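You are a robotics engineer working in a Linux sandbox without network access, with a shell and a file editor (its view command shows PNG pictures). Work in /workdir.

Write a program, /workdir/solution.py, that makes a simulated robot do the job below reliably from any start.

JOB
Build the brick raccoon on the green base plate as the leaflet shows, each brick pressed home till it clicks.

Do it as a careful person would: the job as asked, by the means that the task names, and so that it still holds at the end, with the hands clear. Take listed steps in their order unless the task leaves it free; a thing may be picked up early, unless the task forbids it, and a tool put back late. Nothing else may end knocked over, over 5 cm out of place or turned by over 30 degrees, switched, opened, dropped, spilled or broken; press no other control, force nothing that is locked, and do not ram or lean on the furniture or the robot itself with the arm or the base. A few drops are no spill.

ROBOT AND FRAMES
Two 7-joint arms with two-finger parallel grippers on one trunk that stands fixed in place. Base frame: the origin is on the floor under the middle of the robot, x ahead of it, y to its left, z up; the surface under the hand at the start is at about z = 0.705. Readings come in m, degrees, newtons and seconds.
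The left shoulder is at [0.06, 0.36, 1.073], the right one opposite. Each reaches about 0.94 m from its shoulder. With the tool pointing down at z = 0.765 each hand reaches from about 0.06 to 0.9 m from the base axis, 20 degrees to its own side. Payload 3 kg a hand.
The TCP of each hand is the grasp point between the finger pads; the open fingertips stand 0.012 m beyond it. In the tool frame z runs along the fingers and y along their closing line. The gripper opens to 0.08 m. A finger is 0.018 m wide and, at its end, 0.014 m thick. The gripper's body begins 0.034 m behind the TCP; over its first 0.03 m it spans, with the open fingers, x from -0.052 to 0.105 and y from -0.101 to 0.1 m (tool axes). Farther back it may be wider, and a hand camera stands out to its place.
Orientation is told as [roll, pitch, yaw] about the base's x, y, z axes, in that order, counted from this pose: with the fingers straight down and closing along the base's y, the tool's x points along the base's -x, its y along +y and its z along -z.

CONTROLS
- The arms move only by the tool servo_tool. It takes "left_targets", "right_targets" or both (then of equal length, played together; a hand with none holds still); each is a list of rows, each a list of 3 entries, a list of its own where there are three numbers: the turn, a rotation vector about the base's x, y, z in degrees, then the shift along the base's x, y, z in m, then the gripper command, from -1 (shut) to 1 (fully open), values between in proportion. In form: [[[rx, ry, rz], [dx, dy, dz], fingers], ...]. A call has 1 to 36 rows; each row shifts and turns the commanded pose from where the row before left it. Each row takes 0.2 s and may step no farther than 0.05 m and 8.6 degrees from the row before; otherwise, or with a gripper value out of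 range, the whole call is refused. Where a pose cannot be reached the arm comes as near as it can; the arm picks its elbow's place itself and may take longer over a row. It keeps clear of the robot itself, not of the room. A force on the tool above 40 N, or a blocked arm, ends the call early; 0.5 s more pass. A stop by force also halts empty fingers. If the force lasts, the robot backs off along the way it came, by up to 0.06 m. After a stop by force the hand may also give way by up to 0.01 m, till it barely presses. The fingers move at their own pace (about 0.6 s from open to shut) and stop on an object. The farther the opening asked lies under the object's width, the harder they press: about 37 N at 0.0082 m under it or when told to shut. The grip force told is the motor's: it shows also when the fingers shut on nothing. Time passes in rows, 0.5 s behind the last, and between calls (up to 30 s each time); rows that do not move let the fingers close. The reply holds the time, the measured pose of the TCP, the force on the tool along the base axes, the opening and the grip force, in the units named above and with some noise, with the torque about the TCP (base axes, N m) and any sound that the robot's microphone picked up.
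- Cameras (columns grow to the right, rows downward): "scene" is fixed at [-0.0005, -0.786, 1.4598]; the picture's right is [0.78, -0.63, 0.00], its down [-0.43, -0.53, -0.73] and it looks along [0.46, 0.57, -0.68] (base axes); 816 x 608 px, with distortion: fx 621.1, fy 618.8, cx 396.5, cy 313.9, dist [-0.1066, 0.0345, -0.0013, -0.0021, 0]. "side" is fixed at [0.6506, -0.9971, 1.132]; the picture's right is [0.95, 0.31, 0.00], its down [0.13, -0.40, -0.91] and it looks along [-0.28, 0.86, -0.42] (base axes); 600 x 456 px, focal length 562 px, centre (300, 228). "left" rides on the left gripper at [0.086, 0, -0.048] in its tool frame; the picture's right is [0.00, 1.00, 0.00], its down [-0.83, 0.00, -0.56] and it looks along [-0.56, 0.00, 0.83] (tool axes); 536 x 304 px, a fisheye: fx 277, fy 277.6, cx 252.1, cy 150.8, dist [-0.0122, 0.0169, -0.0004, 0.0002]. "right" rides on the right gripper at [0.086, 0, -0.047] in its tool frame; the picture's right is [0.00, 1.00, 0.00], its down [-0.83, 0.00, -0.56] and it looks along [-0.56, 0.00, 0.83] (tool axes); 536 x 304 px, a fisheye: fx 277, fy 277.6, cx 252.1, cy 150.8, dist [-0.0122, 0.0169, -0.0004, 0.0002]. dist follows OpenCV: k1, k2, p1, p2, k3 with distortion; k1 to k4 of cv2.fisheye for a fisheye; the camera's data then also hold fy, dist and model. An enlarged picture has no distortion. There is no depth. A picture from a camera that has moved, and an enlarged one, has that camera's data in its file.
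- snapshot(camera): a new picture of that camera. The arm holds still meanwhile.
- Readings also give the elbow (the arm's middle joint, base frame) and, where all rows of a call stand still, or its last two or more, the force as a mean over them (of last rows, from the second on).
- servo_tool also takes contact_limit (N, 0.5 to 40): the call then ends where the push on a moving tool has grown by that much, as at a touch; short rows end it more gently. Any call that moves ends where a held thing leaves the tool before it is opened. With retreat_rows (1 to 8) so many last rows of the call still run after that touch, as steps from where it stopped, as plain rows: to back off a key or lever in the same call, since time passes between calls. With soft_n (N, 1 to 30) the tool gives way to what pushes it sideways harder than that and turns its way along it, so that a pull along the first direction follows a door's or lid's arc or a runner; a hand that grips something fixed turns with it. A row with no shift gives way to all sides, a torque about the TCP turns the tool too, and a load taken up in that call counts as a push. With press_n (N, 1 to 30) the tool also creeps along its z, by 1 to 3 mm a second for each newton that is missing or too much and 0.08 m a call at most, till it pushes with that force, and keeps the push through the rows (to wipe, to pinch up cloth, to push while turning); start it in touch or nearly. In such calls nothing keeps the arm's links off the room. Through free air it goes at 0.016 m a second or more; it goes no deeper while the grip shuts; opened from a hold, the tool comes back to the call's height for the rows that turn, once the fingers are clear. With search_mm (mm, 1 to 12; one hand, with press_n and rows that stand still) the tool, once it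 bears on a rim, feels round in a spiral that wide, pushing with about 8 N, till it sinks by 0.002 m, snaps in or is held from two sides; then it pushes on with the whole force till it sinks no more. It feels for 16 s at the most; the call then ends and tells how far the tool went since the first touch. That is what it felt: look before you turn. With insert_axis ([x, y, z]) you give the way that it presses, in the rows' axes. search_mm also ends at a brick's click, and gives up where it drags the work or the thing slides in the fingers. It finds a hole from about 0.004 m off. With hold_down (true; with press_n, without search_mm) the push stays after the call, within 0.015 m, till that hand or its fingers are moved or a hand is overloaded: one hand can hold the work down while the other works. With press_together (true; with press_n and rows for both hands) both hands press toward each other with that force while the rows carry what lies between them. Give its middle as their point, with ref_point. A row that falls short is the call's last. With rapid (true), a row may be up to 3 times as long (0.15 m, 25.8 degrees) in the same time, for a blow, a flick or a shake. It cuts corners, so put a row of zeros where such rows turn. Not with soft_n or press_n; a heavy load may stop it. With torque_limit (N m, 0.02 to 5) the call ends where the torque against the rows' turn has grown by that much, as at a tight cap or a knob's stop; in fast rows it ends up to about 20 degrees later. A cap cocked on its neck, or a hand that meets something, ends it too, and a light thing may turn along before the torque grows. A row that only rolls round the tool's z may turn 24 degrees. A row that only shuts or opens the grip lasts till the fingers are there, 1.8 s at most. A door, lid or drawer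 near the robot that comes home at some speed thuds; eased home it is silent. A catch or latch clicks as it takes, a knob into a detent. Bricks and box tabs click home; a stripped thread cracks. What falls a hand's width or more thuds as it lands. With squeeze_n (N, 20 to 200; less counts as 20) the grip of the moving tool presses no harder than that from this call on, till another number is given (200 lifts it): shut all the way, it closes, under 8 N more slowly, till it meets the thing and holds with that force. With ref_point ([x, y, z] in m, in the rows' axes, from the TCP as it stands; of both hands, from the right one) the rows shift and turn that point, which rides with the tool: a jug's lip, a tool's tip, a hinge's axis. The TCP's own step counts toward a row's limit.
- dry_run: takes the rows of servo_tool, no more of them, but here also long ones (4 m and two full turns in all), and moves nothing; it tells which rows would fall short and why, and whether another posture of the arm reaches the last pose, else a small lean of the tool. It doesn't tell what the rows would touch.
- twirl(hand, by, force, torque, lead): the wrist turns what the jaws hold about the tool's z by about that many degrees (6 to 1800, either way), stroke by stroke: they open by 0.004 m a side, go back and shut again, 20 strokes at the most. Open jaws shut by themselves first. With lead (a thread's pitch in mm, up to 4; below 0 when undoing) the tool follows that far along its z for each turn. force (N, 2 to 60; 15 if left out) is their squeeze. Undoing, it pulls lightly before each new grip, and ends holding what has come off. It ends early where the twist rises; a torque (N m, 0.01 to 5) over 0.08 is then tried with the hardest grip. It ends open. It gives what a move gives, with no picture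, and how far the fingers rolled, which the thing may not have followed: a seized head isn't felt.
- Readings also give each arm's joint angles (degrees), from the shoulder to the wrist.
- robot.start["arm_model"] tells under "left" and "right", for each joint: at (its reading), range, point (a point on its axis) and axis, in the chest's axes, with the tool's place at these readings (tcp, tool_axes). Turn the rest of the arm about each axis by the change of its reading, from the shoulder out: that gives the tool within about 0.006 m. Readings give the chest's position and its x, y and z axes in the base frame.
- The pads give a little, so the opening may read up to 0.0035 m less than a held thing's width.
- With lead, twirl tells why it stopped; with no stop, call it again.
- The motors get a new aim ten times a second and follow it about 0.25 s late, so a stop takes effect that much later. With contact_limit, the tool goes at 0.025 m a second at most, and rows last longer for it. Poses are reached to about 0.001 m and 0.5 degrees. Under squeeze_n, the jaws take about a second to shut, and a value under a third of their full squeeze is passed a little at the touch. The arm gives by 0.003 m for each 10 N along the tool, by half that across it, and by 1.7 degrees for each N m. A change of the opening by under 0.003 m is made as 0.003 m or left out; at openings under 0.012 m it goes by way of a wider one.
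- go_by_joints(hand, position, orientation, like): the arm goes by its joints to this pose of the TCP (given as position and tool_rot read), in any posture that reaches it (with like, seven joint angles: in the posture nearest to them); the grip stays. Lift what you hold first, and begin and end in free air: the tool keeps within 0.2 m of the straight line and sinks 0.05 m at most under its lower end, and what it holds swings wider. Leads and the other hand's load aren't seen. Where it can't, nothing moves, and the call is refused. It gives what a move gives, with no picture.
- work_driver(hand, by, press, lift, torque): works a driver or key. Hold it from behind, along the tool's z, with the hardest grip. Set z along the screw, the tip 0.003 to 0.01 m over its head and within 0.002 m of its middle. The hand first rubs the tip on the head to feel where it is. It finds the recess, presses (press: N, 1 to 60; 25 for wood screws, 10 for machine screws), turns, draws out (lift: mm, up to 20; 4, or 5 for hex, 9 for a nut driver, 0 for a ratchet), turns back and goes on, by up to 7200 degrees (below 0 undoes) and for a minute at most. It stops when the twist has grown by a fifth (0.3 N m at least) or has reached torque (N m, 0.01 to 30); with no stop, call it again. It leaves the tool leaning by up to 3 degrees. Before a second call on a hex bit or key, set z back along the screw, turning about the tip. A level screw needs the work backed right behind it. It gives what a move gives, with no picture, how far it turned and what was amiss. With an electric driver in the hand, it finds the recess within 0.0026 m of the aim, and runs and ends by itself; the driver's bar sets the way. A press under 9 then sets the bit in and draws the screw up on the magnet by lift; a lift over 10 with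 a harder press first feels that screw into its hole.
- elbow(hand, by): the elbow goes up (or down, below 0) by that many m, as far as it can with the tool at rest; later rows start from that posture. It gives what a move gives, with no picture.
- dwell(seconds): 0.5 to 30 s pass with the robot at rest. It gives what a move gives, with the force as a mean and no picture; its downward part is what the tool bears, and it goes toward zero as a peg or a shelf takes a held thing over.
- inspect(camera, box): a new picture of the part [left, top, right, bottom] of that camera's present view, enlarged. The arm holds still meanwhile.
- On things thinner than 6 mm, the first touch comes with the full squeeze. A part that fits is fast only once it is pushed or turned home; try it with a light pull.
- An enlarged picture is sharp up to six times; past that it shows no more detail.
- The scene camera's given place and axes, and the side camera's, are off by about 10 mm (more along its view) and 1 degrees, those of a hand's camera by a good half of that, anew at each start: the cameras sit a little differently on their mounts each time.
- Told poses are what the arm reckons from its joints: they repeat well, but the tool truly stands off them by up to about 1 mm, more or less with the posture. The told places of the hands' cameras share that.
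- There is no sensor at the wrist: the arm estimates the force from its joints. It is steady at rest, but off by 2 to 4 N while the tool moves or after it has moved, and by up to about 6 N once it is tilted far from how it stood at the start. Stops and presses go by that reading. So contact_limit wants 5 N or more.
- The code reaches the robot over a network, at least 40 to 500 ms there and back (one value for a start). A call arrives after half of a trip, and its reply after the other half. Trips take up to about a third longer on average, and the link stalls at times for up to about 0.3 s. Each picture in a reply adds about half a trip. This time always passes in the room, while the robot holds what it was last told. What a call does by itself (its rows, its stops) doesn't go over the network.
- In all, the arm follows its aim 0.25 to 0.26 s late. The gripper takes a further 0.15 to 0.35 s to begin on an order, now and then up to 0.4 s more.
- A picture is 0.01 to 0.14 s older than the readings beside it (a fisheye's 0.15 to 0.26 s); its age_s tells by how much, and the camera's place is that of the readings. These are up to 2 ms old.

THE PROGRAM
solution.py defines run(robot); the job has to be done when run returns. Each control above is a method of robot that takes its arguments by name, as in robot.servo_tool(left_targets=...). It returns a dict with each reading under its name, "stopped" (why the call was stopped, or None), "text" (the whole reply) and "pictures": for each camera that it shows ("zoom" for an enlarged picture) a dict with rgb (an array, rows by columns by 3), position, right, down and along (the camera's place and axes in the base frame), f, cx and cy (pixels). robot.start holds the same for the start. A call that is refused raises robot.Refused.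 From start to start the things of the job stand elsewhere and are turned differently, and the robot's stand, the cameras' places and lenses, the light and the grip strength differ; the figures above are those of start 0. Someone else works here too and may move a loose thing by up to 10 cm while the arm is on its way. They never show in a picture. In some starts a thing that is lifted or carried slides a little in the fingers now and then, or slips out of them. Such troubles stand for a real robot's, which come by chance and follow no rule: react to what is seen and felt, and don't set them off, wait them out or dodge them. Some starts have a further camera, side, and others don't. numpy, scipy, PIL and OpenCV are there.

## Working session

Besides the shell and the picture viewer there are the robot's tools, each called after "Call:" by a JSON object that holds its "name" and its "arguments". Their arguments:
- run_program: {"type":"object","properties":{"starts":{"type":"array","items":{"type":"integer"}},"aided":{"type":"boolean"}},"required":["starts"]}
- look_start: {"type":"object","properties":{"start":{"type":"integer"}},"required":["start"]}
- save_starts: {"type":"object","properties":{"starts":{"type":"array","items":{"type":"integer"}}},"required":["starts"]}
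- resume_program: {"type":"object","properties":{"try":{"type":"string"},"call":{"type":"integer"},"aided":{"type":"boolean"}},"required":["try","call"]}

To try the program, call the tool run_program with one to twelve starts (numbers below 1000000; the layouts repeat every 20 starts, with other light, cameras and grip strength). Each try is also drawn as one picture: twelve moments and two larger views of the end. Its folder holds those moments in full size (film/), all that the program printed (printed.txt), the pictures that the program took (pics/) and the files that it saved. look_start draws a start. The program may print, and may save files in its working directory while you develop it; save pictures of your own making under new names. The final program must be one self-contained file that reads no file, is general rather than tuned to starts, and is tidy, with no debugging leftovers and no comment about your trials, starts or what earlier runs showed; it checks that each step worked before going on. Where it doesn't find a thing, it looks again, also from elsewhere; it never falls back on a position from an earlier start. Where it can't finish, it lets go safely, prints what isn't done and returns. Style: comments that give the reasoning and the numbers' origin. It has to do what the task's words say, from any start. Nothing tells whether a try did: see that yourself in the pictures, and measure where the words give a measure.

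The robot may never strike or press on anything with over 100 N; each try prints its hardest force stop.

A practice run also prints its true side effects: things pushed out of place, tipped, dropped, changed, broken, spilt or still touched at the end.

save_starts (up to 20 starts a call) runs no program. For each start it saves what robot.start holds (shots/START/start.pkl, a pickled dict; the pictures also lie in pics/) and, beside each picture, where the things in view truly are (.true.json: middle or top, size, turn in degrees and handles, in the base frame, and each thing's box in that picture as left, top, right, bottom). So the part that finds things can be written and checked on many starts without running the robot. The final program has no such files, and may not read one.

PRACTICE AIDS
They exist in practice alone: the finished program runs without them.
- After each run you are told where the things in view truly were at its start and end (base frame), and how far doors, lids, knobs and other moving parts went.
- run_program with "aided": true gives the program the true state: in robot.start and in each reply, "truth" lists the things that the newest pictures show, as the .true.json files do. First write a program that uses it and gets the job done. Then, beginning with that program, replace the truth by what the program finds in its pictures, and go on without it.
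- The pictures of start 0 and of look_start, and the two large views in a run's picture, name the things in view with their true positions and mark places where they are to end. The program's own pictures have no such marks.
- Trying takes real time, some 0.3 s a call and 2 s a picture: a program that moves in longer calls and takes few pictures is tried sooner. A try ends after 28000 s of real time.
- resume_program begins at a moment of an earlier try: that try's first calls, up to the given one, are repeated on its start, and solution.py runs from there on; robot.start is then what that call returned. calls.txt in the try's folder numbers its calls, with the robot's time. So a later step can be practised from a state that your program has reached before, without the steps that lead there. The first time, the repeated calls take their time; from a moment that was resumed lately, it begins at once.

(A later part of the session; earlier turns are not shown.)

```bash
cd /workdir && cat src/30_scene.py src/40_arm.py
```

```text
CLUTTER_HEIGHT = 0.27   # taken for all other things on the table: the top of the leaflet, the tallest of them


def box_of(solid, T):
    """The upright box round a solid: x, y, heading (radians), half length, half width and the height of its top."""
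    points = carry(T, solid.hull)
    middle, length, width, heading = box_round(points)
    return (*middle, np.radians(heading), length / 2, width / 2, points[:, 2].max())


def level_gaps(points, boxes):
    """How far each point is outside each box, seen from above."""
    dx, dy = (points[:, None, k] - boxes[:, k] for k in (0, 1))
    c, s = np.cos(boxes[:, 2]), np.sin(boxes[:, 2])
    return np.maximum(np.abs(dx * c + dy * s) - boxes[:, 3], np.abs(dy * c - dx * s) - boxes[:, 4])


def clearance(points, boxes):
    """The least room between the points and the boxes, beside or above them."""
    if not len(boxes):
        return np.inf
    return float(np.maximum(level_gaps(points, boxes), points[:, None, 2] - boxes[:, 5]).min())


class Scene:
    """All that is known about the table: the plate with what is built on it, the loose bricks and the obstacles."""

    def __init__(self, plate):
        self.plate, self.table = plate, plate[2, 3]
        self.trays, self.loose, self.built = [], [], []
        self.clutter = np.zeros((0, 6))
        self.model = MODELS["plate"]

    def parts(self, slots=None):
        """The plate and the bricks on it as solids with their poses in the base frame."""
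        slots = self.built if slots is None else slots
        return [(SHAPES["plate"], self.plate)] + [(slot.solid, self.plate @ slot.pose) for slot in slots]

    def count_built(self, count):
        """Take the leaflet's first so many bricks as built."""
        self.built = RACCOON[:count]
        self.model = Model([(SHAPES["plate"], np.eye(4))] + [(slot.solid, slot.pose) for slot in self.built])
        self.name_colours()

    def floor_at(self, point):
        in_tray = any((np.abs(carry(inverse(T), point)[:2]) < TRAY_HALF).all() for T in self.trays)
        return self.table + TRAY_FLOOR * in_tray

    def rims(self):
        """The trays' rims as boxes, with 1 mm more each side for how well they are known."""
        boxes = []
        for T, axis, sign in itertools.product(self.trays, (0, 1), (1, -1)):
            middle = T[:2, 3] + sign * TRAY_HALF[axis] * T[:2, axis]
            boxes.append((*middle, np.radians(yaw_of(T) + 90 * axis), RIM_WIDTH / 2 + MM,
                          TRAY_HALF[1 - axis] + RIM_WIDTH / 2, self.table + RIM_HEIGHT))
        return boxes

    def boxes(self, loose=None, slots=None):
        """Boxes round the rims, the building and the loose bricks: all as they are, or only those given."""
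        bricks = [(brick.solid, brick.pose) for brick in (self.loose if loose is None else loose)]
        return np.array(self.rims() + [box_of(*part) for part in self.parts(slots) + bricks])

    def set_clutter(self, cells):
        self.clutter = np.array([(x, y, 0, CELL / 2, CELL / 2, self.table + CLUTTER_HEIGHT) for x, y, _ in cells]).reshape(-1, 6)

    def work_area(self, points, margin=0.0):
        """Which points lie in the strip of the table that the trays and the plate take up, grown by the margin."""
        rows = [T[0, 3] + sign * TRAY_HALF[0] for T in self.trays for sign in (1, -1)]
        rows += [self.plate[0, 3] + reach for reach in ((-0.05, 0.05) if self.trays else (-0.2, 0.1))]
        return (points[..., 0] > min(rows) - margin) & (points[..., 0] < max(rows) + margin)

    def notice(self, colours, fingers, wanted):
        """Bring the loose bricks up to date from a view. Returns those seen in it and the unexplained patches."""
        view, blockers = colours.view, self.parts() + fingers
        for brick in list(self.loose):
            inside = silhouette(view, brick.solid, brick.pose, -3 * MM, upper=True)
            if view.shows(view.project(brick.middle), 10) and inside.any() and colours.wood[inside].mean() > 0.5:
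                self.loose.remove(brick)
        found, patches = find_bricks(colours, self.floor_at, wanted, blockers, self.loose)
        seen = []
        for brick in found:
            known = [other for other in self.loose if brick.overlaps(other)]
            if known and brick.grain > 0.7 * known[0].grain and brick.quality < known[0].quality - 0.08:
                # A poorer sight than the one before tells only about the colour.
                if known[0].shape == brick.shape:
                    known[0].shades += brick.shades
                continue
            if known and known[0].shape == brick.shape:
                brick.shades += known[0].shades
            self.loose = [other for other in self.loose if other not in known] + [brick]
            seen.append(brick)
        self.name_colours()
        return seen, patches

    def name_colours(self):
        """Deal out the colours that are still wanted of each shape by the bricks' brightness."""
        for shape in QUARTERS:
            bricks = [brick for brick in self.loose if brick.shape == shape]
            wanted = [slot.colour for slot in RACCOON if slot.shape == shape and slot not in self.built]
            for brick in bricks:
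                brick.colour = None
            if bricks and wanted:
                costs = np.array([[brick.unlikeness(colour) ** 2 for colour in wanted] for brick in bricks])
                for row, column in zip(*linear_sum_assignment(costs)):
                    bricks[row].colour = wanted[column] if costs[row, column] < 0.27 ** 2 else None

    def missing(self):
        """How many of the bricks still to be built haven't been found."""
        return len(RACCOON) - len(self.built) - sum(brick.colour is not None for brick in self.loose)

    def borders_agree(self, colours, plate, blockers):
        """Whether the green ends where this pose puts the plate's sides; the studs alone fit a whole pitch off too."""
        view, half = colours.view, SHAPES["plate"].high
        solids = [(slot.solid, plate @ slot.pose) for slot in self.built] + blockers
        for axis, sign, (outward, green) in itertools.product((0, 1), (1, -1), ((-4 * MM, 1), (13 * MM, 0))):
            points = np.full((15, 3), PLATE_HEIGHT)
            points[:, axis], points[:, 1 - axis] = sign * (half[axis] + outward), np.linspace(-0.85, 0.85, 15) * half[1 - axis]
            points = carry(plate, points)
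            points = points[view.shows(view.project(points), 4)]
            for solid, T in solids:
                points = points[~solid.hides(carry(inverse(T), points), carry(inverse(T), view.eye), 3 * MM)]
            if len(points) >= 4 and abs(colours.at(colours.green, points).mean() - green) > 0.6:
                return False
        return True

    def track(self, colours, blockers, wide=False):
        """Find the building in a view, near its last place or (wide) anywhere. Returns the fit, or None."""
        view = colours.view
        blockers = blockers + [(brick.solid, brick.pose) for brick in self.loose if norm(brick.middle - self.plate[:3, 3]) < 0.15]
        starts, shifts = [spun(self.plate, a) for a in (0, -2, 2, -4, 4)], lattice(9 * MM, 9 * MM)
        if wide:
            rows, columns = np.nonzero(colours.green)
            green = view.on_level(np.stack([columns, rows], 1), self.table + PLATE_HEIGHT)
            green = green[(np.linalg.norm(green - self.plate[:3, 3], axis=1) < 0.2) & self.work_area(green, 0.08)]
            if len(green) < 200:
                return None
            middle = pose(np.append(np.median(green[:, :2], 0), self.table), self.plate[:3, :3])
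            starts, shifts = [spun(middle, a) for a in range(-90, 90, 3)], lattice(0.04, 0.04, step=2 * MM)
        best = None
        for _, start in EdgeMaps(view, carry(self.plate, self.model.middle)).best(self.model, starts, shifts, 2 + 3 * wide, blockers):
            fit = fit_model(self.model, start, [view], [4 * MM, 4 * MM, MM, 0.3, 0.3, 3], reach=2 * MM, blockers=blockers)
            if fit.quality > (best.quality if best else 0.5) and self.borders_agree(colours, fit.pose, blockers):
                best = fit
        if best:
            self.plate = pose(np.append(best.pose[:2, 3], self.table), yaw=yaw_of(best.pose))
        return best


FINGERS_DOWN = np.diag([-1.0, 1.0, -1.0])
WIDEST = 0.08
SHUT = 0.0


def tool_pose(place, yaw=0.0, pitch=0.0, roll=0.0):
    """A pose of the TCP; the angles count from fingers down, as in the readings."""
    return pose(place, Rotation.from_euler("xyz", [roll, pitch, yaw], degrees=True).as_matrix() @ FINGERS_DOWN)


def heading_of(tool):
    """Yaw of a tool pose, taken from its closing line, which stays level when the hand pitches."""
    return float(np.degrees(np.arctan2(-tool[0, 1], tool[1, 1])))


class Link:
    """Makes the robot's calls and counts the sounds that their replies tell of."""

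    def __init__(self, robot):
        self.robot, self.start, self.sounds = robot, robot.start, collections.Counter()

    def call(self, name, **arguments):
        reply = getattr(self.robot, name)(**arguments)
        for heard in re.findall(r"heard:.*", reply["text"]):
            self.sounds.update(re.findall(r"click|pop", heard))
        return reply

    @property
    def joined(self):
        """How many bricks are home, going by ear: each clicks as it gets there and pops if it comes loose."""
        return self.sounds["click"] - self.sounds["pop"]


class Arm:
    """One arm with its gripper and camera. The rows of servo_tool build on the commanded pose, kept in `aim`."""

    def __init__(self, link, side):
        self.link, self.side, self.reply = link, side, link.start
        self.sign = 1 if side == "left" else -1
        self.lens = link.start["pictures"][side]
        self.mount = inverse(self.tool) @ camera_pose(self.lens)
        self.correction = np.eye(4)
        self.opening = WIDEST
        self.aim = self.tool
        joints = link.start["arm_model"][side]
        points = np.array(joints["point"])
        self.shoulder = np.array(link.start["chest position"]) + points[0]
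        self.stretch = norm(points[3] - points[1]) + norm(points[4] - points[3])
        to_wrist = points[4] - joints["tcp"]
        self.wrist_behind = -float(to_wrist @ joints["tool_axes"][2])
        self.wrist_aside = float(np.sqrt(to_wrist @ to_wrist - self.wrist_behind ** 2))

    @property
    def tool(self):
        roll, pitch, yaw = self.reply[self.side + "_tool_rot"]
        return tool_pose(self.reply[self.side + "_position"], yaw, pitch, roll)

    @property
    def width(self):
        return self.reply[self.side + "_grip_width"]

    @property
    def force(self):
        return np.array(self.reply[self.side + "_ft_force"])

    def slack(self, tool):
        """By how much the wrist stays within the stretched arm's length at this pose."""
        apart = tool[:3, 3] - self.wrist_behind * tool[:3, 2] - self.shoulder
        along = apart @ tool[:3, 2]
        return self.stretch - np.hypot(along, norm(apart - along * tool[:3, 2]) - self.wrist_aside)

    def bearing(self, place):
        return float(np.degrees(np.arctan2(*(place - self.shoulder)[1::-1])))

    def twist(self, tool):
        """The last joint's angle at this pose, counted from the middle of its range (-209 to 119 degrees)."""
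        return wrap(heading_of(tool) - self.bearing(tool[:3, 3]) + 45 * self.sign)

    def reaches(self, tool):
        """The last joint has 164 degrees each way, of which 20 are left for the elbow's swing."""
        return self.slack(tool) > 12 * MM and abs(self.twist(tool)) < 144

    def drawn_in(self, tool):
        """The pose, moved toward the shoulder as far as it takes to be reached at ease."""
        inward = unit((self.shoulder - tool[:3, 3]) * [1, 1, 0])
        for _ in range(60):
            if self.slack(tool) > 25 * MM:
                break
            tool = pose(inward * 0.01) @ tool
        return tool

    def between(self, start, end, pace):
        """Poses along a straight way, turning the way round that keeps the last joint within its range."""
        yaw = heading_of(start)
        sweep = self.twist(end) - self.twist(start) + wrap(self.bearing(end[:3, 3]) - self.bearing(start[:3, 3]))
        lean = turn_vector(turn(UP, -yaw - sweep) @ end[:3, :3] @ start[:3, :3].T @ turn(UP, yaw))
        shift = end[:3, 3] - start[:3, 3]
        count = int(max(1, np.ceil(norm(shift) / pace), np.ceil((abs(sweep) + norm(lean)) / 8.0)))
        return [pose(start[:3, 3] + share * shift,
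                     turn(UP, yaw + share * sweep) @ turn(lean, share) @ turn(UP, -yaw) @ start[:3, :3])
                for share in np.arange(1, count + 1) / count]

    def follow(self, poses, pushing=False, **options):
        """Play the poses as rows; False if the arm was stopped or fell short."""
        for first in range(0, len(poses), 36):
            rows = []
            for T in poses[first:first + 36]:
                rows.append([turn_vector(T[:3, :3] @ self.aim[:3, :3].T).round(5).tolist(),
                             (T[:3, 3] - self.aim[:3, 3]).round(7).tolist(), 2 * self.opening / WIDEST - 1])
                self.aim = T
            self.reply = self.link.call("servo_tool", **{self.side + "_targets": rows}, **options)
            miss = 0.0 if pushing else norm((self.tool - self.aim)[:3, 3])
            if self.reply["stopped"] or "commanded pose is now" in self.reply["text"] or miss > 6 * MM:
                self.aim = self.tool        # the next rows build on where the arm has got to
                return False
            # The joints move in ticks that scatter the TCP by about 0.3 mm round its command. Making up for
            # each miss in full would double that, so small misses go into a running mean.
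            if not pushing:
                self.aim = blend(self.aim, self.tool, 1.0 if miss > 1.5 * MM else 0.35)
        return True

    def go(self, *targets, opening=None, pace=0.04, rest=1, **options):
        """Straight ways through the targets, at `pace` m a row, with `rest` still rows to settle."""
        self.opening = self.opening if opening is None else opening
        poses = [self.aim]
        for target in targets:
            poses += self.between(poses[-1], target, pace)
        return self.follow(poses[1:] + poses[-1:] * rest, **options)

    def home_in(self, target, tolerance, tries):
        """Go to a pose close by, anew while the TCP stands farther beside it than the tolerance."""
        for _ in range(tries):
            if norm((self.tool - target)[:2, 3]) < tolerance and norm((self.tool - target)[:3, 3]) < 1.0 * MM:
                break
            self.go(target)

    def raise_elbow(self):
        """Left alone, the elbow drifts sideways from move to move, till a joint of the shoulder is at its end."""
        sideways = unit(np.cross(UP, self.tool[:3, 3] - self.wrist_behind * self.tool[:3, 2] - self.shoulder))
        if abs((self.reply[self.side + "_elbow"] - self.shoulder) @ sideways) > 0.06:
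            self.reply = self.link.call("elbow", hand=self.side, by=0.2)

    @property
    def wound_up(self):
        """Whether the first and third joint have swung half round against each other, near to their ends."""
        return abs(self.reply[self.side + "_joint angles"][2]) > 90

    def unwind(self):
        """Take the plain posture of the resting place, with the upper arm and the forearm untwisted."""
        self.reply = self.link.call("go_by_joints", hand=self.side, position=self.reply[self.side + "_position"],
                                    orientation=self.reply[self.side + "_tool_rot"], like=[-21, -27, 0, 149, 0, 58, -21])
        self.aim = self.tool

    def fingers(self):
        """The fingers as they stand now, as solids that hide things from the camera."""
        half = self.width / 2
        spans = [(-0.01, 0.0095, half - 0.5 * MM, half + 0.016), (-0.04, -0.008, half + 0.004, half + 0.028)]
        return [(block((-0.011, min(sign * a, sign * b), low), (0.011, max(sign * a, sign * b), high)), self.tool)
                for low, high, a, b in spans for sign in (1, -1)]

    def look(self, point, radius):
        """An enlarged picture with the point in its middle and `radius` round it."""
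        sight = carry(inverse(self.tool @ self.mount @ self.correction), point)
        depth = max(sight[2], 0.02)
        reply = self.link.call("inspect", camera=self.side, box=zoom_box(self.lens, sight[:2] / depth, radius / depth))
        return View(reply["pictures"]["zoom"], self.correction)


def zoom_box(lens, middle, half):
    """The fisheye box whose enlargement is the square round `middle` (both as tangents of the view angle).

    The enlargement is the smallest undistorted square about the box, so a flat box sets it by its width.
    """
    rows, columns = lens["rgb"].shape[:2]
    matrix = np.array([[lens["f"], 0, lens["cx"]], [0, lens["fy"], lens["cy"]], [0, 0, 1]])

    def misses(box):
        grid = np.array([[(x, box[2] + y) for x in np.linspace(box[0], box[1], 5) for y in (-8, 8)]])
        flat = cv2.fisheye.undistortPoints(grid, matrix, np.asarray(lens["dist"], float))[0]
        low, high = flat.min(0), flat.max(0)
        return [low[0] - middle[0] + half, high[0] - middle[0] - half, (low[1] + high[1]) / 2 - middle[1]]

    left, right, row = least_squares(misses, [columns * 0.4, columns * 0.6, rows / 2], diff_step=1e-3,
                                     bounds=([0, 40, 8], [columns - 40, columns, rows - 8])).x
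    return [int(min(left, right - 30)), int(row - 8), int(np.ceil(right)), int(row + 8)]
```

```bash
cd /workdir && cat src/50_plan.py
```

```text
TIP = 12 * MM           # the fingertips stand so far beyond the TCP
HOVER = 30 * MM         # a brick this far over its seat clears the studs of its neighbours by 6 mm
RELEASE = 7 * MM        # the fingers open by this much to let go


@functools.lru_cache(None)
def hand_points(opening):
    """Points on the hand's underside, in the tool frame. The sizes are from pictures of one hand taken by the other."""
    half = opening / 2
    patches = [(-0.0095, 0.0095, sign * half, sign * (half + 0.0155), TIP, 0.005) for sign in (1, -1)]        # pads
    patches += [(-0.011, 0.011, sign * half, sign * (half + 0.027), -0.012, 0.011) for sign in (1, -1)]      # knuckles
    patches += [(-0.03, 0.03, -0.102, 0.102, -0.034, 0.02),         # housing
                (-0.052, 0.105, -0.022, 0.022, -0.036, 0.022),      # camera, and the plug on the other side
                (-0.055, 0.055, -0.06, 0.06, -0.1, 0.03)]           # wrist
    return np.array([(x, y, z) for x0, x1, y0, y1, z, step in patches
                     for x in np.linspace(x0, x1, int(np.ceil(abs(x1 - x0) / step)) + 1)
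                     for y in np.linspace(y0, y1, int(np.ceil(abs(y1 - y0) / step)) + 1)])


# A way to hold a brick: the TCP's pose in the brick's frame. Only a firm grip is fit to press with.
Grip = collections.namedtuple("Grip", "pose width cost firm")


def upright_grips(shape):
    """Fingertips 7.5 mm over a brick's underside pass the studs it is pressed onto. At 10.8 mm they pass the rim
    beside a brick in a tray, at 15.8 mm beside one on the table. A slope's low lip takes them at 2.5 mm."""
    grips = []
    for quarter in range(4):
        along, across = SHAPES[shape].high[[quarter % 2, 1 - quarter % 2]]
        lipped = shape == "slope" and quarter % 2
        offsets = np.arange(-int(along / (6 * MM)), int(along / (6 * MM)) + 1) * 5 * MM
        for tips, offset in itertools.product([2.5 * MM] if lipped else [7.5 * MM, 10.8 * MM, 15.8 * MM], offsets):
            T = pose(yaw=90 * quarter) @ tool_pose((offset, 0, tips + TIP))
            on_roof = shape == "slope" and not lipped and T[0, 3] > (12 * MM - tips) * 1.3 + 5 * MM
            if across < 0.03 and not on_roof:
                cost = abs(tips - 7.5 * MM) / (3 * MM) + abs(offset) / (8 * MM)
                grips.append(Grip(T, round(2 * (across + BEVEL), 4), cost, offset == 0 and 7 * MM < tips < 11 * MM))
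    return sorted(grips, key=lambda grip: grip.cost)


GRIPS = {shape: upright_grips(shape) for shape in QUARTERS}


class Move:
    """An arm takes a brick by a grip and brings it to `goal`: its slot, or (slot None) a free spot."""

    def __init__(self, arm, brick, grip, opening, cost, goal=None, slot=None):
        self.arm, self.brick, self.grip, self.opening = arm, brick, grip, opening
        self.cost, self.goal, self.slot = cost, goal, slot

    def to(self, goal, cost, slot=None):
        return Move(self.arm, self.brick, self.grip, self.opening, self.cost + cost, goal, slot)


def cheapest(moves):
    return min(moves, key=lambda move: move.cost, default=None)


class Planner:
    """Chooses the brick, the arm and the grip. Costs count about one for each millimetre of room that is lacking."""

    def __init__(self, scene, arms):
        self.scene, self.arms = scene, arms

    def strain(self, arm, tool, points):
        """What speaks against this pose: a stretched arm, a wound-up wrist, the leaflet or toys near the hand."""
        near = clearance(points, self.scene.clutter)
        return (max(0.0, 0.04 - arm.slack(tool)) / 0.01 + max(0.0, abs(arm.twist(tool)) - 110) / 20
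                + 3 * max(0.0, -arm.sign * tool[1, 3]) + max(0.0, 0.01 - near) / (1.5 * MM))

    def holds(self, brick, boxes, firm_only=False):
        """The moves that get hold of a brick among the boxes, easiest grips first."""
        boxes = boxes[level_gaps(brick.middle[None], boxes)[0] < 0.17]
        for grip in GRIPS[brick.shape]:
            tool = brick.pose @ grip.pose
            arms = [arm for arm in self.arms if arm.reaches(tool)]
            if not arms or firm_only and not grip.firm:
                continue
            # The fingers open as far as leaves equal room inside and outside of them.
            room, opening = max((min(gap, clearance(carry(tool, hand_points(grip.width + 2 * gap)), boxes)), grip.width + 2 * gap)
                                for gap in (2 * MM, 3 * MM, 4.5 * MM))
            if room > 1.3 * MM:
                for arm in arms:
                    strain = self.strain(arm, tool, carry(tool, hand_points(opening)))
                    yield Move(arm, brick, grip, opening, grip.cost + max(0.0, 3.3 - room / MM) * 2 + strain)

    def landing(self, move, goal, boxes):
        """The cost of letting go of the move's brick at this pose, or None if the hand can't get there."""
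        tool = goal @ move.grip.pose
        if not move.arm.reaches(tool):
            return None
        points = carry(tool, hand_points(move.grip.width + RELEASE))
        return self.strain(move.arm, tool, points) if clearance(points, boxes) > 1.5 * MM else None

    def others(self, *bricks):
        return [other for other in self.scene.loose if other not in bricks]

    def seatings(self, move, slot, boxes):
        """The ways in which a held brick goes into the slot."""
        for quarter in range(0, 4, QUARTERS[slot.shape]):
            goal = self.scene.plate @ slot.pose @ pose(yaw=90 * quarter)
            cost = self.landing(move, goal, boxes)
            if cost is not None:
                yield move.to(goal, cost, slot)

    def direct(self, brick, slot, boxes):
        return cheapest(seating for move in self.holds(brick, boxes, True) for seating in self.seatings(move, slot, boxes))

    def spots(self, brick, near, boxes):
        """Free places for the brick, nearest first. All lie between the trays' outer corners, so on the table."""
        scene = self.scene
        corners = [carry(T, lattice(1, 1, step=1) * np.append(TRAY_HALF, 0)) for T in scene.trays]
        corners = np.vstack(corners + [[other.middle for other in scene.loose + [brick]], [scene.plate[:3, 3]]])
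        outline = cv2.convexHull(corners[:, :2].astype(np.float32))
        grid = level_grid(scene.plate[:3, 3], (0.3, 0.6), 0.015, scene.table).reshape(-1, 3)
        grid = grid[level_gaps(grid, np.vstack([boxes, scene.clutter])).min(1) > norm(brick.solid.high[:2]) + 12 * MM]
        grid = [spot for spot in grid if cv2.pointPolygonTest(outline, (spot[0], spot[1]), True) > 0.02]
        return sorted((np.append(spot[:2], scene.floor_at(spot)) for spot in grid), key=lambda spot: norm(spot - near))

    def shift(self, brick, serves, moves=None):
        """A move that sets the brick down where `serves(brick there, boxes)` holds."""
        boxes = self.scene.boxes(self.others(brick))
        moves = sorted(self.holds(brick, boxes) if moves is None else moves, key=lambda move: move.cost)
        moves = [move for arm in self.arms for move in [m for m in moves if m.arm is arm][:4]]
        spots = self.spots(brick, 0.5 * (brick.middle + self.scene.plate[:3, 3]), boxes) if moves else []
        best, tried = None, []
        for spot in spots:
            if any(norm(spot - other) < 0.04 for other in tried):
                continue
            tried.append(spot)
            for yaw in (0, 45, -45, 90, -90, 135, -135, 180):
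                there = Brick(brick.shape, pose(spot, yaw=yaw_of(brick.pose) + yaw), 1, 0, 0)
                costs = [self.landing(move, there.pose, boxes) for move in moves]
                move = cheapest(m.to(there.pose, c + abs(yaw) / 180 + len(tried) / 4) for m, c in zip(moves, costs) if c is not None)
                if move and (best is None or move.cost < best.cost):
                    after = serves(there, boxes)
                    if after and (best is None or move.cost + after.cost < best.cost):
                        best = move.to(move.goal, after.cost)
            if best and best.cost < min(move.cost for move in moves) + len(tried) / 4 + 1.5:
                break
        return best

    def stays_handy(self, brick, boxes):
        """A hold that the brick will still offer beside the finished raccoon."""
        finished = np.vstack([boxes, self.scene.boxes([], RACCOON)])
        return cheapest(self.holds(brick, finished, True))

    def free_up(self, bricks, serves):
        """A move that sets one of the bricks down where it serves, or else takes a neighbour out of its way."""
        move = cheapest(filter(None, (self.shift(brick, serves) for brick in bricks)))
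        pairs = [(brick, other) for brick in bricks for other in self.others(brick) if norm(other.middle - brick.middle) < 0.11]
        pairs.sort(key=lambda pair: (not any(self.holds(pair[0], self.scene.boxes(self.others(*pair)))),
                                     norm(pair[0].middle - pair[1].middle)))
        for _, other in pairs:
            move = move or self.shift(other, self.stays_handy)
        return move

    def next_move(self, slot):
        """The next move toward filling the slot, or None."""
        scene = self.scene
        bricks = [brick for brick in scene.loose if (brick.colour, brick.shape) == (slot.colour, slot.shape)]
        directs = [move for move in (self.direct(brick, slot, scene.boxes(self.others(brick))) for brick in bricks) if move]
        # Once the building has grown by this brick, the hand may not get down beside it any more.
        now, grown = scene.boxes([]), scene.boxes([], scene.built + [slot])
        for brick in scene.loose:
            if norm(brick.middle - scene.plate[:3, 3]) < 0.2 and any(self.holds(brick, now)) and not any(self.holds(brick, grown)):
                move = cheapest(move for move in directs if move.brick is brick) or self.free_up([brick], self.stays_handy)
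                if move:
                    return move
        # Bricks near the plate go first for the same reason.
        move = min(directs, key=lambda move: move.cost + 10 * min(norm(move.brick.middle - scene.plate[:3, 3]), 0.25), default=None)
        if move and move.cost < 12:
            return move
        detour = self.free_up(bricks, lambda there, boxes: self.direct(there, slot, boxes))
        return detour if detour and (move is None or detour.cost + 6 < move.cost) else move

    def thumb(self, slot, offset, active):
        """The arm and the pose in which its shut fingertips stand on a built brick's studs, or None."""
        studs = self.scene.plate @ slot.pose @ pose(slot.solid.studs.mean(0) + [offset, 0, 0])
        boxes, choices = self.scene.boxes(), []
        for quarter, arm in itertools.product(range(4), self.arms):
            tool = studs @ tool_pose((0, 0, TIP + MM), 90 * quarter)      # by touch, they reach 1 mm farther
            points = carry(tool, hand_points(SHUT))
            if arm.reaches(tool) and clearance(points + 2 * MM * UP, boxes) > 2.5 * MM:
                turning = abs(arm.twist(tool) - arm.twist(arm.tool)) / 180
                choices.append((self.strain(arm, tool, points) + turning + 2 * (arm is not active), arm, tool))
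        return min(choices, key=lambda choice: choice[0])[1:] if choices else None

    def face(self):
        """The plate looks the same turned half round; build the way round that is easier on the arms."""
        def effort(plate):
            tools = [[plate @ slot.pose @ pose(yaw=-yaw_of(slot.pose) + half) @ GRIPS["2x2"][0].pose for half in (0, 180)]
                     for slot in RACCOON]
            return sum(min(self.strain(arm, tool, carry(tool, hand_points(0.04))) + 10 * (not arm.reaches(tool)) for tool in pair)
                       for pair in tools for arm in self.arms)
        self.scene.plate = min((self.scene.plate, self.scene.plate @ pose(yaw=180)), key=effort)

    def route(self, arm, goal, load):
        """Poses of a way to the goal that keeps as low as the things on the table allow.

        load: points of what the hand holds, in the tool frame. The hand turns on the way, or before it sets out,
        or short of the goal, whichever keeps it lowest.
        """
        scene, start = self.scene, arm.aim
        points = np.vstack([hand_points(round(max(arm.width, arm.opening), 3)), load])
        boxes = scene.boxes()
        short = pose(unit((arm.shoulder - goal[:3, 3]) * [1, 1, 0]) * 0.07) @ goal
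        ways = []
        for stops in ([goal], [pose(start[:3, 3], goal[:3, :3]), goal], [short, goal]):
            way = [start]
            for stop in stops:
                way += arm.between(way[-1], stop, 0.035)
            heights = []
            for T in way:
                hand = carry(T, points)
                lacking = [scene.table + 0.035 - hand[:, 2].min(), 0.0]
                for group, beside, over in ((boxes, 0.02, 5 * MM), (scene.clutter, 0.0, 0.0)):
                    lacking.append(np.where(level_gaps(hand, group) < beside, group[:, 5] + over - hand[:, 2:], 0).max(initial=0))
                heights.append(T[2, 3] + max(lacking))
            count = np.arange(len(way))
            heights = (np.array(heights) - 0.03 * (np.abs(count - count[:, None]) - 1).clip(0)).max(1)
            ways.append((heights.max() + 0.002 * len(way), [pose(np.append(T[:2, 3], z), T[:3, :3]) for T, z in zip(way, heights)]))
        way = min(ways, key=lambda item: item[0])[1]
        return arm.between(start, way[0], 0.035) + way[1:] + arm.between(way[-1], goal, 0.035)
```

```bash
cd /workdir && sed -n 1,260p src/60_build.py
```

```text
# Where a brick is tried, along the tool's x and y, if it lands on top of the studs. It finds its way onto them
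# from about 0.8 mm off, and the pictures are least sure along x, toward the camera.
NUDGES = sorted(lattice(2.8 * MM, 1.4 * MM, step=0.7 * MM), key=lambda shift: norm(shift * [1, 1.5, 0]))
SEATED = 2 * MM         # a brick that is on its studs but not yet home stands 2.7 to 3.5 mm high
STUD_FORCE = 2.7        # newtons; each stud takes 2.5 to 2.7 to go in
HARDEST = 33.0          # newtons; at 40 the robot stops the arm, and a little before that the pads start to slide


# What a push came to: whether the brick clicked, whether the studs have at least taken it, and where the TCP was
# at the first touch.
Push = collections.namedtuple("Push", "clicked taken touch")


class Stuck(Exception):
    """The job can't go on."""


def held_pose(view, arm, shape, expected, blockers):
    """Fit of the brick in the fingers. It can have slid along the pads and turned about the closing line only."""
    model, axes = MODELS[shape], arm.tool[:3, :3]
    starts = [spun(expected, a, axes[:, 1], arm.tool[:3, 3]) for a in (0, -4, 4, -8, 8, -13, 13, -19, 19, -26, 26)]
    found = EdgeMaps(view, arm.tool[:3, 3], 0.45 * MM).best(model, starts, lattice(12 * MM, 0, 10 * MM, MM) @ axes.T, 3, blockers)
    fits = [fit_model(model, start, [view], [3 * MM, 0.7 * MM, 3 * MM, 0.1, 3, 0.2], axes, blockers=blockers)
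            for start in [expected] + [T for _, T in found]]
    # On a long brick, a fit one stud off is nearly as good; the grip as it was last seen has the benefit of the doubt.
    turned = max(fits, key=lambda fit: fit.quality - 5 * norm(fit.pose[:3, 3] - expected[:3, 3]))
    # From the camera's side, 4 degrees of turn can look like 0.4 mm of shift. So the known turn stands unless
    # it fits worse, and clearly so if the brick has not slid.
    start = pose(carry(turned.pose, model.middle) - expected[:3, :3] @ model.middle, expected[:3, :3])
    same = fit_model(model, start, [view], [3 * MM, 0.7 * MM, 3 * MM, 0.1, 0.03, 0.2], axes, blockers=blockers)
    slid = norm((same.pose - expected)[:3, 3]) > 1.8 * MM
    return same if same.quality > turned.quality - (0.08 if slid else 0.2) else turned


class Builder:
    """Does the job: looks the table over, then fetches and presses brick after brick."""

    def __init__(self, robot):
        self.link = Link(robot)
        self.arms = [Arm(self.link, "left"), Arm(self.link, "right")]
        self.active = None
        self.scene = self.planner = None
        self.move = None        # the move under way
        self.held = None        # its brick while that is in the hand, with its pose in the tool frame
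        self.sightings = 0      # how many pictures have shown it so
        self.fresh = []         # the bricks seen from close by since anything was last touched
        self.hanging = False    # whether the last picture showed the building lifted by the held brick

    # Moving about

    def park(self, arm):
        rest = tool_pose((0.42, arm.sign * 0.5, 1.05))
        if self.planner:
            arm.follow(self.planner.route(arm, rest, self.load()))
        else:
            arm.go(rest)
        if arm.wound_up:
            arm.unwind()
        arm.raise_elbow()

    def load(self):
        """Points of the held brick in the tool frame."""
        return carry(self.held.pose, self.held.solid.hull) if self.held else np.zeros((0, 3))

    def travel(self, arm, goal, opening=None, rest=1):
        """Go to a pose over all that is in the way. Only one arm is over the work at a time."""
        if self.active not in (None, arm):
            self.park(self.active)
        self.active = arm
        arm.opening = arm.opening if opening is None else opening
        arrived = arm.follow(self.planner.route(arm, goal, self.load()) + [goal] * rest)
        if not arrived and arm.wound_up:
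            self.park(arm)
            arrived = arm.follow(self.planner.route(arm, goal, self.load()) + [goal] * rest)
        arm.raise_elbow()
        return arrived

    def rise(self, arm, by):
        return arm.go(pose(by * UP) @ arm.aim, pace=0.025)

    # Looking

    def overlook(self, arm, point, radius=0.23):
        """A view from 0.36 m above. With the hand pitched by 20 degrees, the camera looks nearly straight down."""
        goal = arm.drawn_in(tool_pose((point[0] + 0.02, point[1], self.scene.table + 0.305), 0, 20))
        self.travel(arm, goal, None if self.held else WIDEST, rest=2)
        return Colours(arm.look(np.append(point[:2], self.scene.table), radius))

    def lifted_clear(self, tool):
        """The pose, raised till the open hand is 10 mm clear of everything."""
        obstacles = np.vstack([self.scene.boxes(), self.scene.clutter])
        while clearance(carry(tool, hand_points(WIDEST)), obstacles) < 0.01:
            tool = pose(0.01 * UP) @ tool
        return tool

    def look_round(self, point):
        """Views of a point from four sides, 0.27 m off and 44 degrees from the vertical."""
        arm, views = self.arm_for(point), []
        for twist in (-135, -45, 45, 135):
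            tool = tool_pose((0, 0, 0), arm.bearing(point) - 45 * arm.sign + twist, -10)
            camera = tool @ arm.mount
            tool = arm.drawn_in(pose(point - 0.27 * camera[:3, 2] - camera[:3, 3]) @ tool)
            self.travel(arm, self.lifted_clear(tool), WIDEST, rest=2)
            views.append(Colours(arm.look(point, 0.085)))
        return views

    def find_plate(self):
        """A first place for the plate, from the left hand sweeping the middle of the table."""
        arm, table = self.arms[0], 0.705
        self.active = arm
        for x, y in ((0.62, 0.0), (0.55, 0.0), (0.62, 0.2), (0.6, -0.15), (0.42, 0.0)):
            arm.go(arm.drawn_in(tool_pose((x - 0.12, y + 0.1, 1.03), 0, 5)), rest=2)
            fit = find_bare_plate(arm.look(np.array([x, y, table]), 0.27), table)
            if fit:
                return pose(np.append(fit.pose[:2, 3], table), yaw=yaw_of(fit.pose))
        raise Stuck("the green plate was not found")

    def calibrate(self, arm):
        """Find how the arm's camera sits on its hand, from four slanted views of the bare plate."""
        for _ in range(3):
            plate, views, plates = self.scene.plate[:3, 3], [], []
            for yaw, pitch, roll in ((0, 0, 20), (-45, 12, 0), (0, 0, -20), (45, -12, 0)):
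                tool = tool_pose((0, 0, 0), arm.bearing(plate) / 2 + yaw, pitch, roll)
                camera = tool @ arm.mount
                self.travel(arm, arm.drawn_in(pose(plate - 0.23 * camera[:3, 2] - camera[:3, 3]) @ tool), rest=2)
                view = arm.look(plate, 0.115)
                fit = find_bare_plate(view, self.scene.table)
                if fit:
                    views.append(view)
                    plates.append(fit.pose)
            if len(views) == 4:
                correction, found, miss = solve_mount(views, plates)
                if miss < 0.6 * MM:
                    arm.correction, self.scene.plate = correction, found
                    return found[2, 3]
            # The views disagree: the plate may have been moved meanwhile.
            fit = find_bare_plate(self.overlook(arm, plate).view, self.scene.table)
            if fit:
                self.scene.plate = pose(np.append(fit.pose[:2, 3], self.scene.table), yaw=yaw_of(fit.pose))
        raise Stuck(f"the {arm.side} camera could not be calibrated on the plate")

    def survey(self):
        """Calibrate the cameras and find the plate, the trays, the bricks and what else stands on the table."""
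        self.park(self.arms[1])
        scene = self.scene = Scene(self.find_plate())
        self.planner = Planner(scene, self.arms)
        levels, above, behind = [], [], []
        for arm in self.arms:
            levels.append(self.calibrate(arm))
            plate = scene.plate[:3, 3]
            for y in (0.09, 0.3, 0.51):
                above.append((self.overlook(arm, plate + [-0.09, arm.sign * y, 0]), arm.fingers()))
            self.travel(arm, arm.drawn_in(tool_pose((plate[0] + 0.02, plate[1] + arm.sign * 0.25, 1.05))), rest=2)
            behind.append((Colours(arm.look(plate + [0.15, arm.sign * 0.25, 0], 0.33)), arm.fingers()))
        scene.table = scene.plate[2, 3] = np.mean(levels)
        scene.trays = find_trays([colours for colours, _ in above], plate - [0.05, 0, 0], scene.table)
        for colours, fingers in above:
            scene.notice(colours, fingers, lambda points: scene.work_area(points, 0.045))
        known = scene.parts() + [(brick.solid, brick.pose) for brick in scene.loose]
        scene.set_clutter(find_clutter([(colours, known + fingers) for colours, fingers in above + behind],
                                       plate * [1, 0, 1], scene.table))
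        self.planner.face()
        if scene.missing():
            self.search()

    def arm_for(self, point):
        """The arm that is at work if it can look down on the point, or else the one on that side."""
        over = tool_pose((point[0], point[1], self.scene.table + 0.2))
        if self.active and self.active.slack(over) > 0.02 and self.active.sign * point[1] > -0.2:
            return self.active
        return self.arms[int(point[1] < 0)]

    def search(self, around=None):
        """Look for the missing bricks: first around a point, then all over the table."""
        scene = self.scene
        rows = [np.mean([T[0, 3] for T in scene.trays] or [scene.plate[0, 3]]) + x for x in (-0.06, 0.06)]
        points = [np.array([x, y, scene.table]) for x in rows for y in (0.0, 0.28, 0.55, -0.28, -0.55)]
        if around is not None:
            points = [around] + sorted(points, key=lambda point: norm(point - around))
        for point in points:
            arm = self.arm_for(point)
            colours = self.overlook(arm, point, 0.2)
            if norm((point - scene.plate[:3, 3])[:2]) < 0.15:
                scene.track(colours, arm.fingers()) or scene.track(colours, arm.fingers(), wide=True)
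            scene.notice(colours, arm.fingers(), lambda points: scene.work_area(points, 0.07))
            if not scene.missing():
                return

    def examine(self, move):
        """Look at the move's brick and its neighbours from 0.1 m above, with the hand turned as it will grip."""
        arm, brick, scene = move.arm, move.brick, self.scene
        if arm.wound_up and arm is self.active:
            self.park(arm)
        over = pose(0.09 * UP) @ brick.pose @ move.grip.pose
        points = carry(over, hand_points(WIDEST))
        while clearance(points, scene.boxes()) < 0.01:
            over, points = pose(0.01 * UP) @ over, points + 0.01 * UP
        self.travel(arm, over, move.opening, rest=2)
        colours = Colours(arm.look(brick.middle, brick.solid.high[0] + 0.065))
        seen, _ = scene.notice(colours, arm.fingers(), lambda points: np.linalg.norm(points - brick.middle, axis=-1) < 0.075)
        self.fresh += seen
        if not any(other.overlaps(brick) for other in seen):
            if brick in scene.loose:
                scene.loose.remove(brick)
            self.search(brick.middle)

    def find_building(self, arm):
        """Find the plate again after it was moved."""
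        plate = self.scene.plate[:3, 3]
        for shift in ((-0.03, 0, 0), (-0.08, 0.08, 0), (0.03, -0.08, 0)):
            colours = self.overlook(arm, plate + shift, 0.2)
            fit = self.scene.track(colours, self.in_the_way(arm)) or self.scene.track(colours, self.in_the_way(arm), wide=True)
            if fit:
                return fit
        raise Stuck("the plate was not found again")

    def in_the_way(self, arm):
        return arm.fingers() + ([(self.held.solid, arm.tool @ self.held.pose)] if self.held else [])

    # Handling

    def holding(self, move):
        """The pads give, so the opening reads up to 3.5 mm less than the brick's width."""
        return -4 * MM < move.arm.width - move.grip.width < 1.5 * MM

    def pick(self, move):
        arm, brick = move.arm, move.brick
        tool = brick.pose @ move.grip.pose
        above = pose((brick.pose[2, 3] + 0.033 + TIP - tool[2, 3]) * UP) @ tool
        self.fresh = []
        if not (self.travel(arm, above, move.opening) and arm.go(tool, contact_limit=9)):
            self.rise(arm, 0.04)
            return False
        arm.go(arm.aim, opening=SHUT, rest=1)
        if not self.holding(move):
            arm.go(arm.aim, opening=move.opening, rest=1)
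            self.rise(arm, 0.04)
            return False
        self.scene.loose.remove(brick)
        # The pads have turned the brick square to them and centred it; its lean about the closing line has stayed.
        lean = turn_vector(inverse(arm.tool)[:3, :3] @ tool[:3, :3])[1]
        brick.pose = pose(axes=turn((0, 1, 0), lean)) @ inverse(move.grip.pose)
        self.move, self.held, self.sightings = move, brick, 0
        return True

    def let_go(self, move):
        arm = move.arm
        arm.go(arm.aim, opening=move.grip.width + RELEASE, rest=1)
        self.held, self.hanging = None, False

    def lost(self, move):
        """The brick has slipped out; it will lie somewhere below."""
        self.held = None
        move.arm.opening = WIDEST
        self.search(move.arm.tool[:3, 3])

    def sight(self, arm):
        """A view that takes in the held brick and what is under it: all from 12 to 66 degrees off the tool's axis."""
```

```bash
cd /workdir && sed -n 261,520p src/60_build.py
```

```text
        return Colours(arm.look(carry(arm.tool, (0.01, 0, 0.045)), 0.06))

    def measure_grip(self, arm, view):
        """Update the held brick's pose in the fingers; False if it can't be made out."""
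        brick = self.held
        fit = held_pose(view, arm, brick.shape, arm.tool @ brick.pose, arm.fingers() + self.scene.parts())
        if fit.quality < 0.4:
            return False
        # One picture tells the pose to about 0.4 mm. Unless the brick has slid, the mean of all counts.
        seen = inverse(arm.tool) @ fit.pose
        apart = np.linalg.norm(carry(seen, brick.solid.corners) - carry(brick.pose, brick.solid.corners), axis=1).max()
        self.sightings = self.sightings + 1 if apart < 1.8 * MM else 1
        brick.pose = blend(brick.pose, seen, 1 / min(self.sightings, 3))
        return True

    def set_down(self, move):
        """Put the held brick on the move's free spot."""
        arm, brick = move.arm, self.held
        self.travel(arm, pose(0.035 * UP) @ move.goal @ inverse(brick.pose), rest=2)
        if self.holding(move):
            self.measure_grip(arm, self.sight(arm).view)
            arm.go(pose(0.3 * MM * UP) @ move.goal @ inverse(brick.pose), contact_limit=8)
        if not self.holding(move):
            return self.lost(move)
        self.let_go(move)
        self.rise(arm, 0.03)
        brick.pose, brick.quality = move.goal, 0.0
        self.scene.loose.append(brick)

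    def put_aside(self, move):
        """Put the held brick down wherever it can be taken anew."""
        arm, brick = move.arm, self.held
        over = Brick(brick.shape, arm.tool @ brick.pose, 1, 0, 0)
        held = Move(arm, over, move.grip._replace(pose=inverse(brick.pose)), move.opening, 0)
        detour = self.planner.shift(over, self.planner.stays_handy, [held])
        if detour is None:
            raise Stuck("no free spot to put a brick down on")
        self.set_down(detour)

    # Building

    def take_aim(self, arm, seat, colours):
        """From a picture: the pose of the TCP with the held brick in its seat, or None if the building isn't there."""
        scene = self.scene
        fit = scene.track(colours, self.in_the_way(arm))
        if not fit:
            return None
        self.hanging = fit.pose[2, 3] > scene.table + 2.3 * MM
        # Brick and building are fitted in one picture, so most of the camera's error drops out between them.
        plate = scene.plate.copy()
        plate[2, 3] = scene.table if self.hanging else np.clip(fit.pose[2, 3], scene.table - MM, scene.table + MM)
        plate[:2, 3] = (carry(fit.pose, seat[:3, 3]) - plate[:3, :3] @ seat[:3, 3])[:2]
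        return plate @ seat @ inverse(self.held.pose)

    def fit_to_press(self, move, tool):
        """Whether the brick still sits square in the fingers, and they will stay clear of the studs below."""
        grip = inverse(self.held.pose)
        room = clearance(carry(tool, hand_points(move.grip.width + RELEASE)), self.scene.boxes())
        square = -grip[2, 2] > np.cos(np.radians(1.5))
        return square and room > 0.8 * MM and 4 * MM < grip[2, 3] - TIP < 12.5 * MM and norm(grip[:2, 3]) < 6 * MM

    def place(self, move):
        """Bring the held brick to its slot and press it home. False if it has to be fetched anew."""
        arm, slot, scene = move.arm, move.slot, self.scene
        seat = inverse(scene.plate) @ move.goal
        away = sum(np.sign(slot.pose[0, 3] - other.pose[0, 3]) for other in scene.built
                   if other.step == slot.step and abs(other.pose[0, 3] - slot.pose[0, 3]) < 2.5 * PITCH)
        low, missed, unclear = False, [], 0
        for _ in range(30):
            if not low:
                self.travel(arm, pose(HOVER * UP) @ scene.plate @ seat @ inverse(self.held.pose))
            if not self.holding(move):
                self.lost(move)
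                return False
            colours = self.sight(arm)
            unclear = 0 if self.measure_grip(arm, colours.view) else unclear + 1
            tool = self.take_aim(arm, seat, colours)
            hanging = bool(missed) and self.hanging
            if not hanging and (tool is None or norm((tool - arm.tool)[:2, 3]) > 5 * MM):
                if low:
                    self.rise(arm, HOVER)
                elif tool is None:
                    self.find_building(arm)
                low = False
                continue
            if not hanging and (unclear > 1 or not self.fit_to_press(move, tool)):
                self.put_aside(move)
                return False
            # On the way down the brick keeps 1.2 mm off a neighbour, so as not to land on its edge.
            beside = pose(1.2 * MM * away * scene.plate[:3, 0]) @ tool
            if not low:
                low = arm.go(pose((HOVER - 3 * MM) * UP) @ beside, pose(7 * MM * UP) @ beside, contact_limit=8)
                continue
            if hanging:
                # The studs had taken the brick after all, so it goes straight down from here.
                tool = pose(np.append(arm.tool[:2, 3], tool[2, 3]), arm.tool[:3, :3])
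                push = self.press(arm, tool, slot.studs)._replace(taken=True)
            else:
                tool = blend(tool, beside, 0.15)
                nudge = next((shift for shift in NUDGES if all(norm(shift - miss) > 0.45 * MM for miss in missed)), NUDGES[0])
                arm.home_in(pose(5.5 * MM * UP) @ tool @ pose(nudge), 0.3 * MM, 4)
                push = self.press(arm, tool @ pose(nudge), slot.studs)
            if push.taken and self.finish(move, seat, push.clicked):
                return True
            missed.append(carry(inverse(tool), push.touch) * [1, 1, 0])
            arm.go(pose(7 * MM * UP) @ beside)
        raise Stuck(f"could not seat {slot}")

    def press(self, arm, tool, studs):
        """Push toward the pose that the tool has with the brick home, a few newtons more each call, and ease off.

        It ends at the click, or at 10 N more than so many studs take. A harder push on a brick that stands
        askew only levers the joints below it open.
        """
        # Under load the arm gives away from its shoulder too, the more the lower it works. With this much
        # inward travel the sideways push on the building stays under 2 N.
        inward = unit((arm.shoulder - tool[:3, 3]) * [1, 1, 0]) * (0.7 * (arm.shoulder[2] - tool[2, 3]) + 0.09)
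        idle, before, touch = arm.force[2], self.link.sounds.copy(), None

        def push(depth, target=tool):
            load = max(0.0, depth + (arm.tool - tool)[2, 3] - 4 * MM)
            going = arm.go(pose(load * inward - depth * UP) @ target, pushing=True, pace=3 * MM)
            gap, heard = (arm.tool - tool)[2, 3], self.link.sounds - before
            # A click while the brick is still high comes from a joint farther down.
            return going and not heard["pop"], gap, heard["click"] > 0 and gap < SEATED

        depth = 0.0
        while True:
            going, gap, clicked = push(depth)
            force = arm.force[2]
            if touch is None and force - idle > 4:
                touch = arm.tool[:3, 3]
            sunk = 0.0 if touch is None else touch[2] - arm.tool[2, 3]
            taken = gap < SEATED or gap < 3.8 * MM and sunk > 0.45 * MM
            if clicked or not going or not -SEATED < gap < 5.5 * MM or force > min(HARDEST, idle + 10 + STUD_FORCE * studs):
                break
            depth += (2.2 if force < 26 else 1.2) * MM      # the arm is a spring of about 2 N a millimetre
        if going and not clicked and gap < SEATED and self.held and self.held.shape == "slope":
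            # Once it is let go, a slope has no studs on its low side to push on; so that side is tipped down now.
            _, gap, clicked = push(depth, tool @ self.held.pose @ pose(axes=turn((0, 1, 0), 4)) @ inverse(self.held.pose))
        if not clicked and gap < 5.5 * MM:
            _, gap, clicked = push(max(0.0, -gap), pose(tool[:3, 3], arm.aim[:3, :3]))     # it may yet give way
        arm.go(arm.tool, pushing=True, pace=6 * MM)
        return Push(clicked, taken or gap < SEATED, arm.tool[:3, 3] if touch is None else touch)

    def thumb(self, slot):
        """Push on a brick's studs with the shut fingertips till something clicks.

        A long brick goes in end by end, which takes two thirds of the force, and then clicks at a push on its middle.
        """
        for offset in (-1.5, 1.5, 0, -2, 2, 0) if slot.shape == "2x6" else (0,):
            choice = self.planner.thumb(slot, offset * PITCH, self.active)
            if choice and self.travel(choice[0], pose(8 * MM * UP) @ choice[1], SHUT, rest=3):
                joined = self.link.joined
                self.press(*choice, slot.studs / 2 if offset else slot.studs)
                self.rise(choice[0], 0.012)
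                if self.link.joined > joined:
                    return True
        return False

    def shows_home(self, fit):
        """Whether a fit bears the newest brick out. At home over half of its edges match, 3 mm higher under a third."""
        return fit is not None and fit.of(fit.part == len(self.scene.built)) > 0.4

    def finish(self, move, seat, clicked):
        """Let go of a brick that the studs have taken and see it home. If that fails, take hold of it again."""
        arm, brick, scene = move.arm, self.held, self.scene
        self.let_go(move)
        self.rise(arm, 0.03)
        scene.count_built(len(scene.built) + 1)
        for _ in range(2):
            home = self.shows_home(scene.track(self.sight(self.active), self.active.fingers()))
            if home and clicked:
                return True
            clicked = self.thumb(move.slot) or clicked
        if home or clicked and self.shows_home(self.find_building(self.active)):
            return True
        if clicked:
            raise Stuck(f"{move.slot} clicked but is not seen in its place")
        scene.count_built(len(scene.built) - 1)
        tool = pose(4 * MM * UP) @ scene.plate @ seat @ move.grip.pose
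        self.travel(arm, pose(0.03 * UP) @ tool, move.grip.width + RELEASE)
        arm.go(tool, contact_limit=9)
        arm.go(arm.aim, opening=SHUT)
        brick.pose = inverse(move.grip.pose)
        self.held, self.sightings = brick, 0
        return False

    def firm_up(self):
        """A joint has come loose: push on the bricks that are free from above till all have clicked.

        The broadest go first, since a push on them reaches the most joints and can't lever any open.
        """
        for slot in 2 * sorted(self.scene.built[::-1], key=lambda slot: -slot.studs):
            while self.link.joined < len(self.scene.built) and self.thumb(slot):
                pass

    def fill(self, slot):
        searches = 0
        for _ in range(24):
            move = self.planner.next_move(slot)
            if move is None:
                searches += 1
                if searches > 2:
                    raise Stuck(f"no brick within reach for {slot}")
                self.search()
            elif move.brick not in self.fresh:
                self.examine(move)
            elif self.pick(move):
                if not move.slot:
                    self.set_down(move)
                elif self.place(move):
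                    return
        raise Stuck(f"too many tries for {slot}")

    def build(self):
        unheard = 0
        for slot in RACCOON[len(self.scene.built):]:
            self.fill(slot)
            if len(self.scene.built) - self.link.joined > (0 if slot is RACCOON[-1] else unheard):
                self.firm_up()
            unheard = len(self.scene.built) - self.link.joined
        if unheard > 0:
            raise Stuck("a joint has not clicked")

    def withdraw(self):
        """Let go of what is still held, without a fall, and take the hands away from the work."""
        arm = self.active
        if self.held and self.hanging:
            arm.go(pose(-8 * MM * UP) @ arm.aim, contact_limit=6)
        elif self.held:
            with contextlib.suppress(Stuck):
                self.put_aside(self.move)
        if self.held:
            arm.go(pose(np.append(arm.aim[:2, 3], self.scene.table), arm.aim[:3, :3]), contact_limit=6)
            self.let_go(self.move)
            self.rise(arm, 0.03)
        self.park(arm)


def run(robot):
    builder = Builder(robot)
    try:
        builder.survey()
        builder.build()
        print("The raccoon is built; all its bricks have clicked.")
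    except (Stuck, robot.Refused) as reason:
        built = builder.scene.built if builder.scene else []
        print(f"Not finished: {reason}.", *(f"Not built: {slot}." for slot in RACCOON if slot not in built), sep="\n")
    with contextlib.suppress(Stuck, robot.Refused):
        builder.withdraw()
```

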